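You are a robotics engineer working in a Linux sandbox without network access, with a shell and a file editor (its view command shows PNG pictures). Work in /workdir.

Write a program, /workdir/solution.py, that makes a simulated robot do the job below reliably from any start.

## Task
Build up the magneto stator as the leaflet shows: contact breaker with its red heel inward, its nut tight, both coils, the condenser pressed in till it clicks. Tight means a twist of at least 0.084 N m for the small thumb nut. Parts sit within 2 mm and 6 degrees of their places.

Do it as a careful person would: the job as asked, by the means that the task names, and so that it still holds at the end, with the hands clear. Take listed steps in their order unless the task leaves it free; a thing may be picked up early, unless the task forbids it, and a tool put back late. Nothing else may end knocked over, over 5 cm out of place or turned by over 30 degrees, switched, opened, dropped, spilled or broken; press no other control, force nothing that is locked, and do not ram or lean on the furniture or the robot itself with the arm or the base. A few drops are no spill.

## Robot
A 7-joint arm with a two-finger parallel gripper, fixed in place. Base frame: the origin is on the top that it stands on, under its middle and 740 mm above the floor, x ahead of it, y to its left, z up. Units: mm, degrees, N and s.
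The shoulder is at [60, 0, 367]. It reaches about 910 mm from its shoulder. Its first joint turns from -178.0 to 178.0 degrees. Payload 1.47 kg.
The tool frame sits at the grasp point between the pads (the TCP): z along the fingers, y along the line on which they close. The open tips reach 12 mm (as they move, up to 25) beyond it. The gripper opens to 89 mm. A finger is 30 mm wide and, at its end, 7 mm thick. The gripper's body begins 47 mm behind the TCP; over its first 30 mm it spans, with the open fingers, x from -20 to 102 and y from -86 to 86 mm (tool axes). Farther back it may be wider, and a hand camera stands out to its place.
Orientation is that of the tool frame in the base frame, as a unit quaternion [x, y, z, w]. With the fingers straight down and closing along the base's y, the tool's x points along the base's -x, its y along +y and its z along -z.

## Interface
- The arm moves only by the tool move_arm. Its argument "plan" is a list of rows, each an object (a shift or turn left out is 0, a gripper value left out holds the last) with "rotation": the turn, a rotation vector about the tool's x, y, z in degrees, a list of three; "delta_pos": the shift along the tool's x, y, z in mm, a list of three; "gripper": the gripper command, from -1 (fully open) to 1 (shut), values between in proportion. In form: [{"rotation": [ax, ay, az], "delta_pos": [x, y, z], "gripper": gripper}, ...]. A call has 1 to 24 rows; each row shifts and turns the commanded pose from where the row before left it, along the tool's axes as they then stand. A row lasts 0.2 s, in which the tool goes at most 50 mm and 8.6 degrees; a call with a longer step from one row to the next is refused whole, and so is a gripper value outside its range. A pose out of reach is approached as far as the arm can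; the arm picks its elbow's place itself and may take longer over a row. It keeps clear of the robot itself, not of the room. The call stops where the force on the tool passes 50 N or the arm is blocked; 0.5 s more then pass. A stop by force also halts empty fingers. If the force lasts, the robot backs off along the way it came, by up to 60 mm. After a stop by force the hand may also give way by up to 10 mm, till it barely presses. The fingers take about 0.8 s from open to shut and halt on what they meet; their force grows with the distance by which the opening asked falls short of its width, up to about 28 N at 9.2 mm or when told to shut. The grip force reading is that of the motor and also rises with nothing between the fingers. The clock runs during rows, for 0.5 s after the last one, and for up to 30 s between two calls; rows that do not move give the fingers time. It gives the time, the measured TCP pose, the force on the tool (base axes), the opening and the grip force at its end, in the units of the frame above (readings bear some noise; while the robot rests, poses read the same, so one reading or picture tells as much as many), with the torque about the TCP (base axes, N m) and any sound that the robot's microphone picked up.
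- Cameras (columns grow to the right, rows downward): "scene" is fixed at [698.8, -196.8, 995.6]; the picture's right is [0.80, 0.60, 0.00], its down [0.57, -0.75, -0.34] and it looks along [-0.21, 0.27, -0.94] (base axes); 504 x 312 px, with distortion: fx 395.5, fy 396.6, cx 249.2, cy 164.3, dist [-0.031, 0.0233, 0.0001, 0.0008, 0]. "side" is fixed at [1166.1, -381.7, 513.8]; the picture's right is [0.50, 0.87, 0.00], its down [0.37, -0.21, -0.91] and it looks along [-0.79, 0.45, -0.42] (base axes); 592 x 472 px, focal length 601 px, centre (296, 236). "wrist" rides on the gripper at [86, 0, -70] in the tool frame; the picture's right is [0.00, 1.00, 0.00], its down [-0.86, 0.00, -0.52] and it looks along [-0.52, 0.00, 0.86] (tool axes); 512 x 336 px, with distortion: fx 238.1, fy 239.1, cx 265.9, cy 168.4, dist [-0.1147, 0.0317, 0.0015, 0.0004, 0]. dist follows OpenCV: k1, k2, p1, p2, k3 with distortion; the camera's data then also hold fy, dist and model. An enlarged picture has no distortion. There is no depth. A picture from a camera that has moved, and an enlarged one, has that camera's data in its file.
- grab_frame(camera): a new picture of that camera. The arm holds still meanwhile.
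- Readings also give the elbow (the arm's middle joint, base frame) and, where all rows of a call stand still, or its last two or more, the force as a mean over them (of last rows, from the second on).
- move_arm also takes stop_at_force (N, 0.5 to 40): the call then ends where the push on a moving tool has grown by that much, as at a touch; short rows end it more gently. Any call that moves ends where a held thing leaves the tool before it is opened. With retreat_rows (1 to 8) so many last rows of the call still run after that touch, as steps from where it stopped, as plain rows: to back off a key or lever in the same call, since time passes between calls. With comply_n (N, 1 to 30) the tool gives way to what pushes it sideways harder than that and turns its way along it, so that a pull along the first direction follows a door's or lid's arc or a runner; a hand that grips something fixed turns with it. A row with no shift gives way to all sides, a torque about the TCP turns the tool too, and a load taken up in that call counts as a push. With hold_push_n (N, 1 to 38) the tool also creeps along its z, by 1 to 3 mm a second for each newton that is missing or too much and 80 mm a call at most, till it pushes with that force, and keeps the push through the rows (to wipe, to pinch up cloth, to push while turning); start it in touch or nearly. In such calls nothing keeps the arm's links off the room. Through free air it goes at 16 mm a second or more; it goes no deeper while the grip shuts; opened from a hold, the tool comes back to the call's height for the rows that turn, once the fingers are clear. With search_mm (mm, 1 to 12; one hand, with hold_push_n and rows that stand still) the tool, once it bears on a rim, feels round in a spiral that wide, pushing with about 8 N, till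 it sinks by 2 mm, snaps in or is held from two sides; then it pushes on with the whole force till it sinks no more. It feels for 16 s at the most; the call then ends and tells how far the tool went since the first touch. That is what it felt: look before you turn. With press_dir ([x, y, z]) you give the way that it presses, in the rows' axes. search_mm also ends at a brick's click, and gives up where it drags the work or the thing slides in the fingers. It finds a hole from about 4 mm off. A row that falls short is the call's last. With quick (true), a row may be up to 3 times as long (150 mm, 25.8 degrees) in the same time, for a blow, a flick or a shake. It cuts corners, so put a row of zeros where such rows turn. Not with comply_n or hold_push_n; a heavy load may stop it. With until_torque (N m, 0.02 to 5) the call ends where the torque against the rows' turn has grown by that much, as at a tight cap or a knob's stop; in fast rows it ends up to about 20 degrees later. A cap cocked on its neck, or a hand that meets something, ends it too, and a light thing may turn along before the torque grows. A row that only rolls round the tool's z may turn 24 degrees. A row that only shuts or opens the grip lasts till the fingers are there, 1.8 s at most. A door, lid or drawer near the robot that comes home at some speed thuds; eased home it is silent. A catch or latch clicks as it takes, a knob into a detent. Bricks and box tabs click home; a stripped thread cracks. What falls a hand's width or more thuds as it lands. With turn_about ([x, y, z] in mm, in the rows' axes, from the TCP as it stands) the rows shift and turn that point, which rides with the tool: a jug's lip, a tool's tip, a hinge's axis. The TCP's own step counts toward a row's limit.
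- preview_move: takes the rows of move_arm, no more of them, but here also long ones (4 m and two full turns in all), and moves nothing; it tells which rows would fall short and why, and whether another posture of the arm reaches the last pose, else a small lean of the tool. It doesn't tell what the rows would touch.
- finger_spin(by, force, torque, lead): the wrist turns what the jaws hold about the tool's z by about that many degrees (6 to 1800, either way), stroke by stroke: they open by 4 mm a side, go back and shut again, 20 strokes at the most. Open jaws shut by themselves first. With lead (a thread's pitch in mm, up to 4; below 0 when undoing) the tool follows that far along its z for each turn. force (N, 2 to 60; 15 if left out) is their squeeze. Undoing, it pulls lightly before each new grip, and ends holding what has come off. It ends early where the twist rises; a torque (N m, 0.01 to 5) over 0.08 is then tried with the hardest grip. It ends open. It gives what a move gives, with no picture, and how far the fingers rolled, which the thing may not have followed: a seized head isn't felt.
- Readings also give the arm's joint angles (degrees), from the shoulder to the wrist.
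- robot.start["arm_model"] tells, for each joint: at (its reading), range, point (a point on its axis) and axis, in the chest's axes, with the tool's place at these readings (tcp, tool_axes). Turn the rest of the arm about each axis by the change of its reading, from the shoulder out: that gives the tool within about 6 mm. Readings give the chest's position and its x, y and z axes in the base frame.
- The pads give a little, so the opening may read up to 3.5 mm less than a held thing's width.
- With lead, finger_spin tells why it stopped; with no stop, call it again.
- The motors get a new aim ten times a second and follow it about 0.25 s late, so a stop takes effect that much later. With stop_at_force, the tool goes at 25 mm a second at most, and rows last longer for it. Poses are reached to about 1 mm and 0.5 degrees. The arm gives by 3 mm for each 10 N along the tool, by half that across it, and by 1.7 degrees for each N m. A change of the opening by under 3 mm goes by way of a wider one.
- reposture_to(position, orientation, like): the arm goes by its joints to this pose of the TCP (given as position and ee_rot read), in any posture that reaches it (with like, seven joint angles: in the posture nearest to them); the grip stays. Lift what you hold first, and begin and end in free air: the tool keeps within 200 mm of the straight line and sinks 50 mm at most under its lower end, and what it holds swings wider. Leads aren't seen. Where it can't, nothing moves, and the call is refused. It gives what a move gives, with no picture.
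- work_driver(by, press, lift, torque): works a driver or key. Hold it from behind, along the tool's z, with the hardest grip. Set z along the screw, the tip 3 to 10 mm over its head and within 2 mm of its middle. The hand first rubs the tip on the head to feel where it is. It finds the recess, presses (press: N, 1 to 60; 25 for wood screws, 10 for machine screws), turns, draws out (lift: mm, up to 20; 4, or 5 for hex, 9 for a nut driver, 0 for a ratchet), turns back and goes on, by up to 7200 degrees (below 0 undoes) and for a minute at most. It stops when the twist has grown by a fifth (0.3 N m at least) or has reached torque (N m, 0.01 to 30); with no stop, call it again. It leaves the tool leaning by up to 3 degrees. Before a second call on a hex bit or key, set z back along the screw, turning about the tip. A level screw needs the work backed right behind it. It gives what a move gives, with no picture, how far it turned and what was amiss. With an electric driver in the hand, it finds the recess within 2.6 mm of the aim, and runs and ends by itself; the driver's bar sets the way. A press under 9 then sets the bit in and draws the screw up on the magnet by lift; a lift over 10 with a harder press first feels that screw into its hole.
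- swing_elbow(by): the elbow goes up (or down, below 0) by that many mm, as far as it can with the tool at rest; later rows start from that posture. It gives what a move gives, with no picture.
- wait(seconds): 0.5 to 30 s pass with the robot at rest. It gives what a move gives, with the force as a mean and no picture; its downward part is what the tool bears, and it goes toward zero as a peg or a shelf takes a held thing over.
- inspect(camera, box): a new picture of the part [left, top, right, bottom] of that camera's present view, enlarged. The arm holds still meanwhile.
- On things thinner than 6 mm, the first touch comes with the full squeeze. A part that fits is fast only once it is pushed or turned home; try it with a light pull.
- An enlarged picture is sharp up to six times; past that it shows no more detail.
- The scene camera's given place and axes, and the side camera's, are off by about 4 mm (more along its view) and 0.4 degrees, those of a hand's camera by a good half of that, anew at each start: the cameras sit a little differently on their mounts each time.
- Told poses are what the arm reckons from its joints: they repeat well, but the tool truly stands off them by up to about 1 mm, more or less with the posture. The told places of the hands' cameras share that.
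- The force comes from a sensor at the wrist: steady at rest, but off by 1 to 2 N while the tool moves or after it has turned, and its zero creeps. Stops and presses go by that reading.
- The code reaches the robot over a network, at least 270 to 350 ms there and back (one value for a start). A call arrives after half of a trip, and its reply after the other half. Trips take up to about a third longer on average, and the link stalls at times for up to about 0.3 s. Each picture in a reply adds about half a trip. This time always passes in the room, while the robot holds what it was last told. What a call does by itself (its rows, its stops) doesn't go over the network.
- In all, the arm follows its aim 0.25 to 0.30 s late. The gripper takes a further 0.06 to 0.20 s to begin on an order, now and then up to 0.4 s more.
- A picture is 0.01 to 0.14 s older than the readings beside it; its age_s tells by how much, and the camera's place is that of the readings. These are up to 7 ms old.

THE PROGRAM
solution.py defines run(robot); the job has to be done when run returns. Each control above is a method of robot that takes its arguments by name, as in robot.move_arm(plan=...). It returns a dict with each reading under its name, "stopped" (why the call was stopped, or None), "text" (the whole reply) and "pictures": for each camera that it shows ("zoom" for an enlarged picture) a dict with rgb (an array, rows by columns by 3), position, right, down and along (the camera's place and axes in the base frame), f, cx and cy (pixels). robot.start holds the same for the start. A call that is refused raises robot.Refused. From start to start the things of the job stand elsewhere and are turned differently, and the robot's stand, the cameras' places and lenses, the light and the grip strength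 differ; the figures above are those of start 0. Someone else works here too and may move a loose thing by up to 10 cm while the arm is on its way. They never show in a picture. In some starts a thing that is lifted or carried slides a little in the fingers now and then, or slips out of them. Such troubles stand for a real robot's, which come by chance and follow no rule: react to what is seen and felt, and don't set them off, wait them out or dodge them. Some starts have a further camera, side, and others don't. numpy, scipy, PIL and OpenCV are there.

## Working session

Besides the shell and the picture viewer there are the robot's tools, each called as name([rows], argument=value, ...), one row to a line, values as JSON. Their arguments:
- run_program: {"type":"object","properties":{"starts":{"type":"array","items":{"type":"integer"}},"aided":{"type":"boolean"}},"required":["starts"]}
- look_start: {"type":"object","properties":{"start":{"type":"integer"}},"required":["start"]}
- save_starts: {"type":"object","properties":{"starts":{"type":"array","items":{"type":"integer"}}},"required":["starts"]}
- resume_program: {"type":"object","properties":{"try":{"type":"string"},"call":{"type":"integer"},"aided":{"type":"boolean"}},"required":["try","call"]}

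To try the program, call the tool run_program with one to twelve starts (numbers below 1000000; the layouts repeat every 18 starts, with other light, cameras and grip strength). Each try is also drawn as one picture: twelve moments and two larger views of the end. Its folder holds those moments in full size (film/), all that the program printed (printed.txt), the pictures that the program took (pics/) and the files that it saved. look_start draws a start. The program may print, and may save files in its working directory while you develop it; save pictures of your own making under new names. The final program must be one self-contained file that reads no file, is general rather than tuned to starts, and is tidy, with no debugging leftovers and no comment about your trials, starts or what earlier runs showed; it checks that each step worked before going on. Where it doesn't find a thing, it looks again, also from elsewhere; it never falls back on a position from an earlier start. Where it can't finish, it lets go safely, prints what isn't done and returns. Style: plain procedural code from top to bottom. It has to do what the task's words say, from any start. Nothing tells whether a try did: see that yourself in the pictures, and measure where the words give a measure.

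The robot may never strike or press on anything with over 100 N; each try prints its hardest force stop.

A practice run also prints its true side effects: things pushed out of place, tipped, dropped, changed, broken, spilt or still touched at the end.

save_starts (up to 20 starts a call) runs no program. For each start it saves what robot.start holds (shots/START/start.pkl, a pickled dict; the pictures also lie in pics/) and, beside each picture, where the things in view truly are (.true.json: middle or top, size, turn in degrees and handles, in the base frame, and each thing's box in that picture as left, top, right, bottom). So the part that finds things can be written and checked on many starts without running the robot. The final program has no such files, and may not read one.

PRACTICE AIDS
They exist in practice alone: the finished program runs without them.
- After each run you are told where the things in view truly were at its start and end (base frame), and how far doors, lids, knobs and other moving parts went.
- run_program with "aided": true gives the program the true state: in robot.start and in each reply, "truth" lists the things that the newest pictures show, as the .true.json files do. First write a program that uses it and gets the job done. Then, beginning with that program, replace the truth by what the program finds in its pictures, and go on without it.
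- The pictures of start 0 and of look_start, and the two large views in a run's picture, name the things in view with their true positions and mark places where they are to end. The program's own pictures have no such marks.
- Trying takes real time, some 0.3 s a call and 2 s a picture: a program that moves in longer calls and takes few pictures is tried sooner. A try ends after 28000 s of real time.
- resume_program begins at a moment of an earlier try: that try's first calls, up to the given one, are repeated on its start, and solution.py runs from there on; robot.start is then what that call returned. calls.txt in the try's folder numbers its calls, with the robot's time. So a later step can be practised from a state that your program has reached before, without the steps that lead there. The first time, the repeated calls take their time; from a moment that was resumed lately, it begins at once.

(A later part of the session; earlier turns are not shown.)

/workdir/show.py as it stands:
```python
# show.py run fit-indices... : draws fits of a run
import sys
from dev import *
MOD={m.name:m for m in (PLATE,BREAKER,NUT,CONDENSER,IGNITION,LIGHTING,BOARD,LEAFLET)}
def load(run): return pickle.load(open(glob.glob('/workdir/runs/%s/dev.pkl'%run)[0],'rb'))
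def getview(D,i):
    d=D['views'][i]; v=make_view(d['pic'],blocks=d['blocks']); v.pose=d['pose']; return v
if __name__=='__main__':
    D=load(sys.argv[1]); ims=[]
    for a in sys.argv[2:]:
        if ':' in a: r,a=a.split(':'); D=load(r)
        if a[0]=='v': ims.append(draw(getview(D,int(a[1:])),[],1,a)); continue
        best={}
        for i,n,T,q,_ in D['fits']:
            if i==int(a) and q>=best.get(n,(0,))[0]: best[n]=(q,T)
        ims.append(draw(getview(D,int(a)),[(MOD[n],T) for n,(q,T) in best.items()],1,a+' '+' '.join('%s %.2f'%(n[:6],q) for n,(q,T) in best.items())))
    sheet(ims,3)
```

View /workdir/my/a.png

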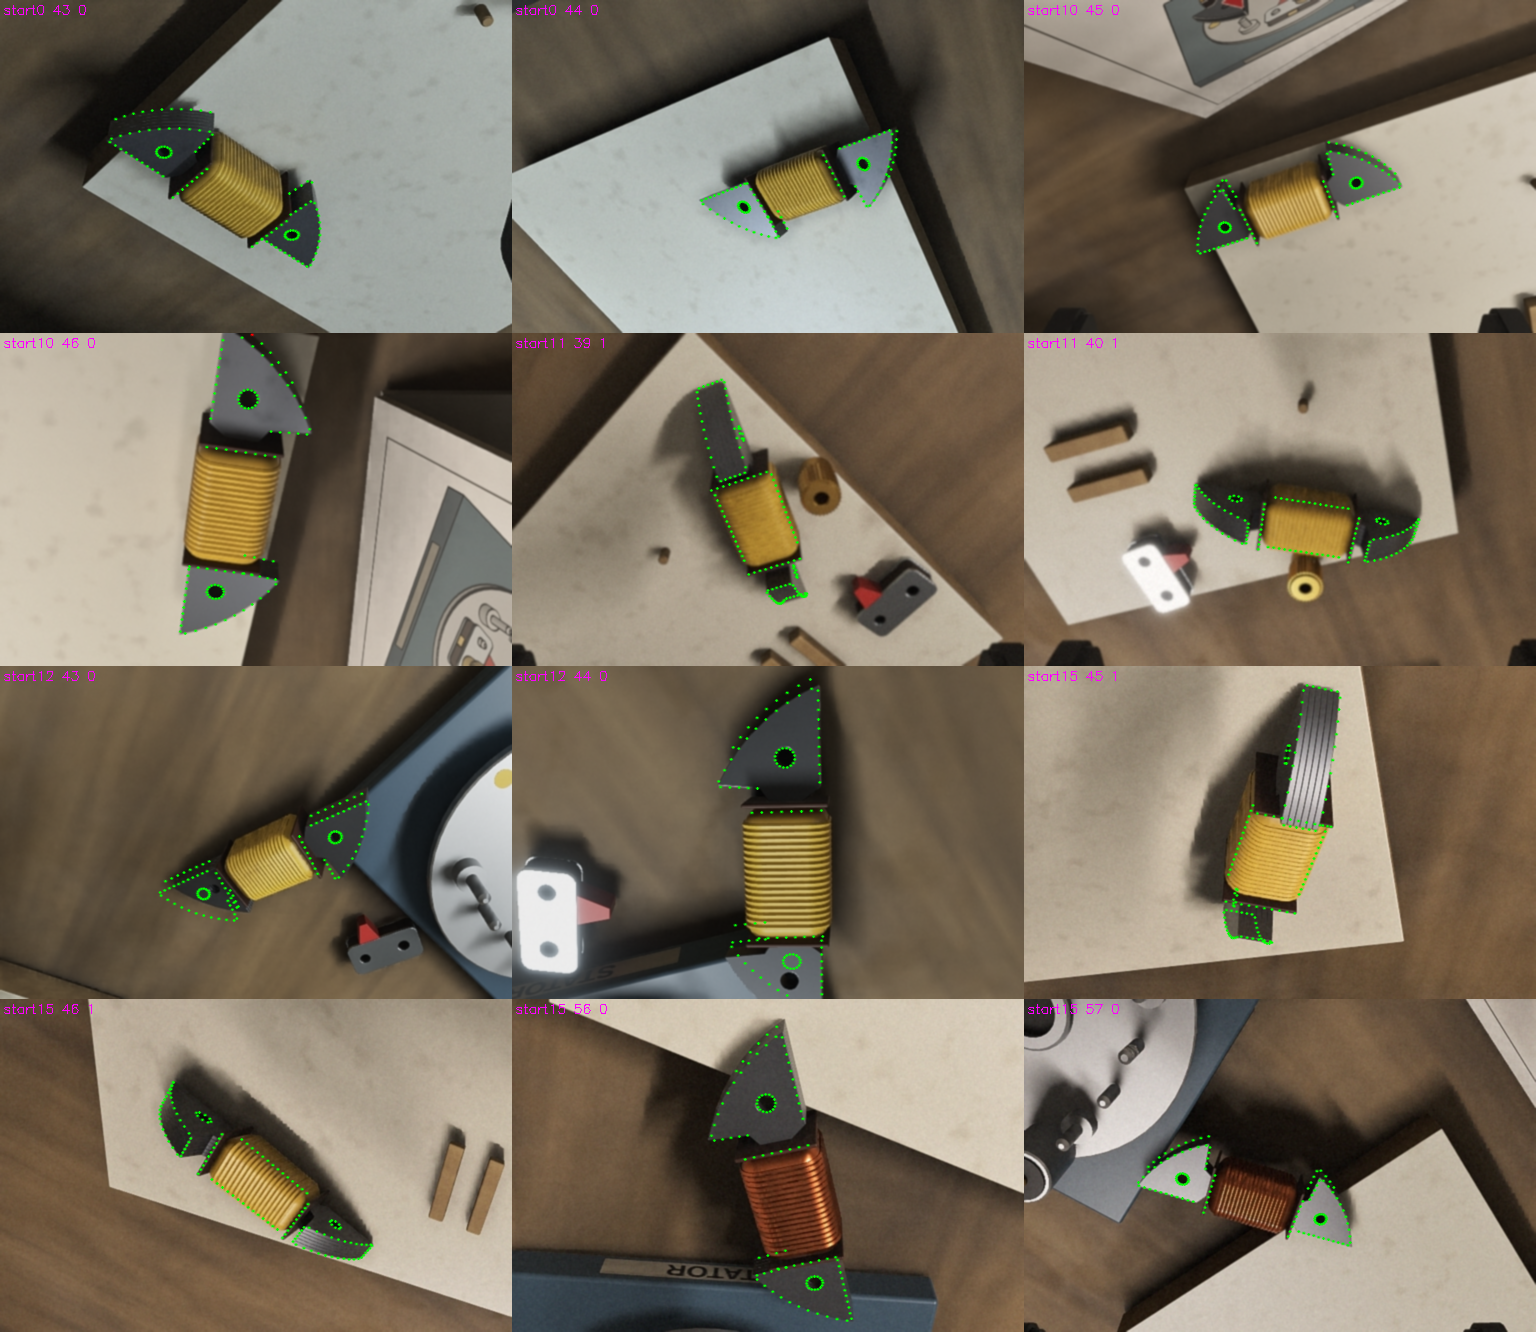

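View /workdir/my/b.png

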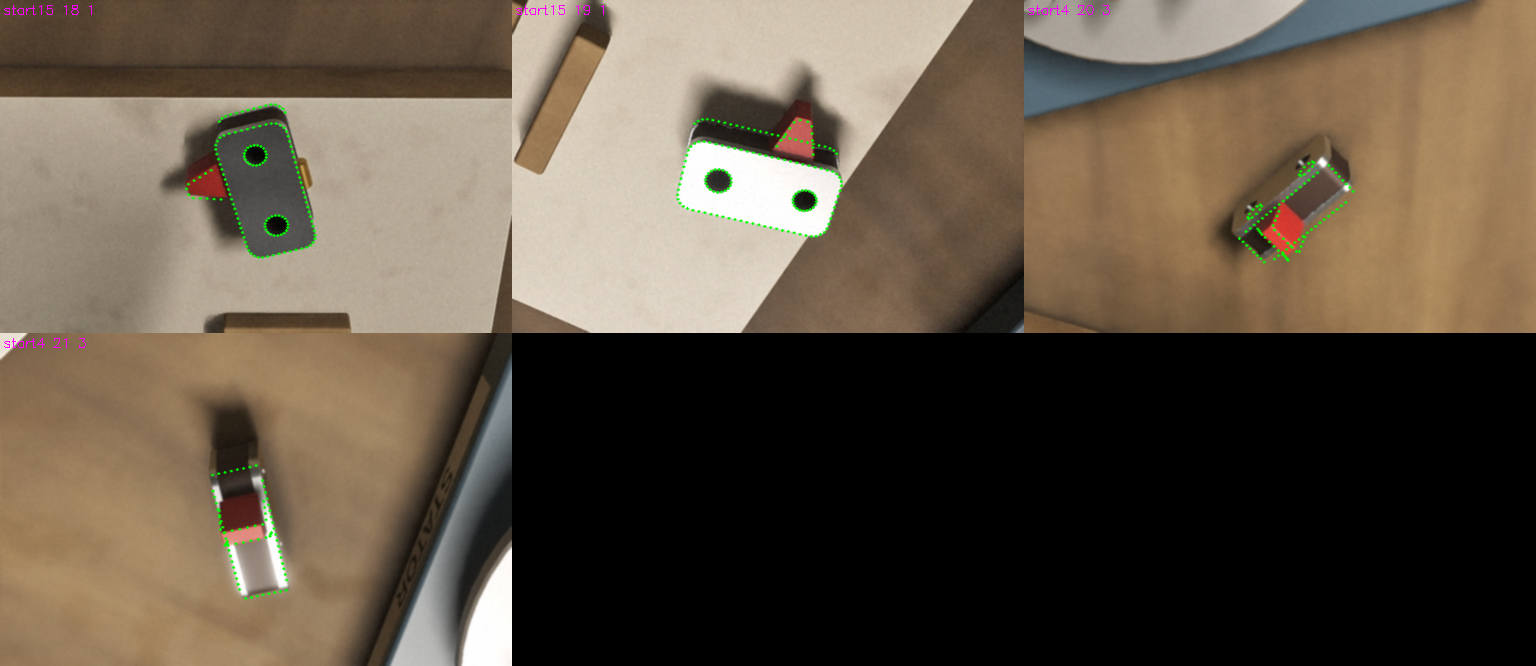

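```bash
cd /workdir
cp -r src my/src_021; python3 - <<'E'
import pickle,glob
s=pickle.load(open(sorted(glob.glob('shots/*/start.pkl'))[0],'rb'))
for k,v in s['arm_model'].items(): print(k,v)
E
grep -h "\] grip" runs/012_*/dev.txt | awk '{c=0; for(i=3;i<=NF;i++) if ($i ~ /^[0-9.]+$/){print int($i), int($(i+1)); break}}' | sort -n | uniq -c | tr '\n' ';'; echo; grep -h -B12 -A6 "on condenser" runs/012_start36/dev.txt | cut -c1-190 | head -40
```

```text
at [-47.88, -10.9, 4.09, 137.68, 1.11, 53.3, 135.59]
range [[-175.0, 175.0], [-116.0, 118.0], [-175.0, 175.0], [-3.0, 181.0], [-175.0, 175.0], [-95.0, 178.0], [-175.0, 175.0]]
point [[60.0, 0.0, 0.0], [60.0, 0.0, 0.0], [22.9, 41.1, 287.8], [60.1, 5.5, 297.7], [290.0, -218.1, 154.5], [290.0, -218.1, 154.5], [344.2, -271.2, 57.4]]
axis [[0.0, 0.0, 1.0], [0.7418, 0.6706, 0.0], [-0.1268, 0.1402, 0.982], [0.6929, 0.7209, -0.0135], [0.5716, -0.5606, -0.5991], [0.7013, 0.7129, 0.002], [0.0001, 0.0026, -1.0]]
slides [False, False, False, False, False, False, False]
tcp [344.2, -270.8, -92.4]
tool_axes [[-1.0, 0.002, -0.0001], [0.002, 1.0, 0.0026], [0.0001, 0.0026, -1.0]]
    106 0 0;      6 1 0;      8 4 4;      2 5 4;      2 7 0;      1 8 8;      1 9 8;      2 12 12;      5 16 16;      1 53 21;      2 58 21;      1 59 21;      1 130 5;      1 132 5;      1 132 6;      2 133 5;      1 133 6;
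  > move_a2 t419 p[475.0, -14.4, 69.5] F[0.0, 0.0, -0.2] Tz-0.01 op18.0/28  
[v41] ST 1.00 [-0.36 -0.3   0.98] [0.2 0.1 0. ] [-0.04  0.2   0.  ] True
  > move_a2 t420 p[475.4, -14.4, 69.1] F[-0.6, 0.2, 2.4] Tz0.01 op18.0/28  
[v41] ST -1.00 [ 0.04 -0.3   0.58] [-0.4  0.3  2.6] [-0.04  0.2   0.  ] True
  > move_a2 t421 p[475.2, -14.8, 68.4] F[-0.7, -0.1, 5.1] Tz0.01 op18.0/28  heard: snap
[v41] ST -3.00 [-0.16 -0.7  -0.12] [-0.5  0.   5.3] [-0.04  0.2   0.  ] True
  > move_a2 t422 p[475.3, -14.8, 68.4] F[-3.9, 0.3, 10.8] Tz0.0 op18.0/28  
[v41] ST -5.00 [-0.11 -0.64 -0.12] [-3.7  0.4 11. ] [-0.44  0.25  0.  ] True
  > move_a3 t424 p[475.3, -14.7, 68.1] F[-4.8, -0.8, 16.5] Tz0.0 op18.0/28  
[v41] ST -7.00 [-0.06 -0.6  -0.42] [-4.6 -0.7 16.7] [-0.84  0.17  0.  ] True
  > move_a1 t425 p[475.2, -14.7, 68.1] F[2.7, -1.1, -0.9] Tz-0.02 op18.0/28  
[v42] held condenser 0.70 [-2.88 -0.35 -2.18  0.04  1.73 -0.05]
[v42] on condenser [-0.52 -3.49 -2.59] 1.76 True
  > move_a10 t429 p[474.4, -14.2, 118.1] F[0.2, 0.0, -0.3] Tz0.0 op18.0/28  heard: pop
  > repost t430 p[475.5, -12.2, 117.6] F[-0.2, 0.1, -0.3] Tz0.0 op18.0/28  
  > wait t432 p[475.4, -12.3, 117.7] F[-0.1, 0.3, -0.4] Tz0.0 op18.0/28  
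[v43] held condenser 0.64 [ 0.23  0.45  0.35 -0.27 -0.35  0.  ]
[v44] spot stator plate 6 0.69 [507.1  -23.64  -0.51  -0.07  -0.12  73.55]
  > move_a1 t434 p[475.4, -12.3, 117.7] F[-0.2, 0.1, -0.3] Tz0.0 op18.0/28  
--
  > move_a3 t451 p[476.9, -12.7, 75.8] F[-2.0, 0.1, 5.0] Tz0.01 op18.0/28  
[v46] ST 3.70 [0.43 0.26 5.89] [-2.   0.   5.2] [-0.07  0.06  0.  ] True
  > move_a3 t453 p[477.0, -12.8, 75.8] F[-3.2, -0.1, 7.8] Tz0.01 op18.0/28  
[v46] ST 2.70 [0.59 0.21 5.89] [-3.2 -0.2  8. ] [-0.47  0.04  0.  ] True
  > move_a2 t454 p[476.9, -13.1, 75.7] F[-2.5, 0.2, 9.0] Tz0.0 op18.0/28  
[v46] ST 1.00 [ 0.6  -0.11  5.78] [-2.5  0.1  9.2] [-0.78  0.05  0.  ] True
  > move_a3 t455 p[476.4, -14.5, 74.3] F[-3.7, -2.4, 12.4] Tz0.01 op18.0/28  
[v46] ST -1.00 [ 0.08 -1.62  4.39] [-3.7 -2.5 12.6] [-1.18 -0.26  0.  ] True
  > move_a3 t457 p[476.0, -15.6, 72.5] F[-6.1, -3.6, 15.0] Tz0.0 op18.0/28  
[v46] ST -3.00 [-0.39 -2.76  2.59] [-6.1 -3.7 15.2] [-1.58 -0.66  0.  ] True
  > move_a1 t458 p[475.2, -15.2, 72.8] F[0.6, -4.0, 0.9] Tz0.0 op18.0/28  
[v47] held condenser 0.67 [  4.76  -0.49   3.37  -0.23 -10.75  -0.05]
[v47] on condenser [0.69 2.   6.26] 10.73 False
  > move_a9 t462 p[475.6, -12.8, 113.4] F[0.0, 0.0, -0.4] Tz0.01 op18.0/28  
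  > repost t463 p[476.5, -10.4, 113.5] F[0.2, -0.2, -0.2] Tz0.01 op18.0/28  
  > wait t465 p[476.6, -10.4, 113.6] F[0.2, 0.0, -0.2] Tz0.02 op18.0/28  
[v48] held condenser 0.67 [ 0.15  0.55  0.17  0.1  -0.16  0.  ]
[v49] spot stator plate 6 0.69 [507.18 -23.51  -0.37  -0.09  -0.11  73.55]
  > move_a1 t467 p[476.6, -10.4, 113.6] F[0.2, 0.0, -0.2] Tz0.01 op18.0/28  
--
```

```bash
cd /workdir; python3 show.py 012_start36 41 42 43 47 58 020_start2:35; grep -B14 -A3 "v58\] held" runs/012_start36/dev.txt | cut -c1-170;  grep -B8 -A3 "v35\] held" runs/020_start2/dev.txt | cut -c1-170
```

```text
[v54] height condenser 0.79 [-0.14 -0.15  0.05 -0.04 -0.67 -0.05] [0.79, 0.39, 0.3]
  > move_a3 t502 p[478.9, -3.0, 109.2] F[0.0, -0.2, 0.1] Tz0.0 op59.7/0  
[v54] grip ignition coil 59.47 21.93 [ 41.18   9.33   0.   166.01  13.47  26.44 -40.25]
  > repost t505 p[212.0, 137.3, 106.0] F[-0.6, -0.2, 0.0] Tz0.01 op59.7/0  
  > wait t506 p[212.0, 137.4, 106.0] F[-0.4, -0.2, -0.1] Tz0.01 op59.7/0  
[v55] spot ignition coil 25 0.75 [ 185.77  128.55   19.89    0.1     0.06 -111.99]
[v56] spot ignition coil 3 0.79 [ 185.82  128.54   19.97    0.15    0.01 -112.23]
[v56] grip ignition coil 58.78 21.93 [ 41.45   9.69   0.   165.36  13.93  26.71 -39.97]
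  > move_a3 t511 p[211.1, 138.0, 107.0] F[-0.4, 0.2, 0.1] Tz0.02 op31.6/0  
  > move_a1 t512 p[213.1, 140.8, 106.7] F[-0.4, 0.1, 0.0] Tz0.02 op31.6/0  
  > move_a11 t516 p[193.7, 132.6, 55.7] F[0.0, 0.1, -0.1] Tz0.01 op31.6/0  
  > move_a3 t518 p[194.6, 132.6, 56.7] F[-0.6, -0.7, 5.0] Tz-0.01 op22.0/28  
[v57] held ignition coil 0.75 [ 0.59  0.71  0.16 -2.12 -0.15 -0.38]
  > move_a5 t520 p[212.8, 140.2, 106.5] F[-0.1, 0.0, -1.1] Tz-0.01 op20.9/28  
[v58] held ignition coil 0.47 [-0.17 -0.44 -1.48 -0.96  0.31 -0.64]
[v58] TROUBLE the ignition coil sits badly in the fingers
  > repost t522 p[209.3, 142.9, 108.2] F[0.3, -0.1, -0.7] Tz-0.01 op20.3/27  
  > wait t524 p[209.4, 142.8, 108.2] F[0.0, -0.2, -0.6] Tz-0.01 op20.3/27  
[v33] spot ignition coil 3 0.66 [ 155.18  243.67   20.48    0.09   -0.06 -157.19]
[v33] grip ignition coil 24.07 24.00 [ 60.17  18.3    0.   150.75  26.67  33.32  12.14]
  > move_a3 t150 p[184.0, 255.7, 101.2] F[0.2, 0.5, -0.1] Tz0.02 op32.0/0  
  > move_a1 t151 p[185.2, 255.8, 101.2] F[0.2, 0.4, -0.4] Tz0.03 op32.0/0  
  > move_a12 t154 p[163.8, 247.6, 51.5] F[0.4, 0.0, 0.0] Tz-0.02 op32.0/0  
  > move_a3 t156 p[165.0, 247.6, 51.5] F[0.3, -0.2, 0.4] Tz-0.02 op20.0/27  
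[v34] held ignition coil 0.62 [-0.09  0.44 -0.16  0.1  -0.11 -0.06]
  > move_a5 t159 p[185.5, 256.1, 101.7] F[0.4, -0.2, -0.7] Tz-0.02 op20.0/27  
[v35] held ignition coil 0.44 [-1.95  0.47  4.01 -0.12 10.6   0.19]
[v35] TROUBLE the ignition coil sits badly in the fingers
  > move_a3 t162 p[185.4, 256.3, 101.3] F[0.5, -0.1, -0.1] Tz-0.01 op88.4/0  
  > move_a1 t163 p[185.1, 256.3, 114.4] F[0.4, 0.0, 0.1] Tz-0.02 op88.4/0  
```

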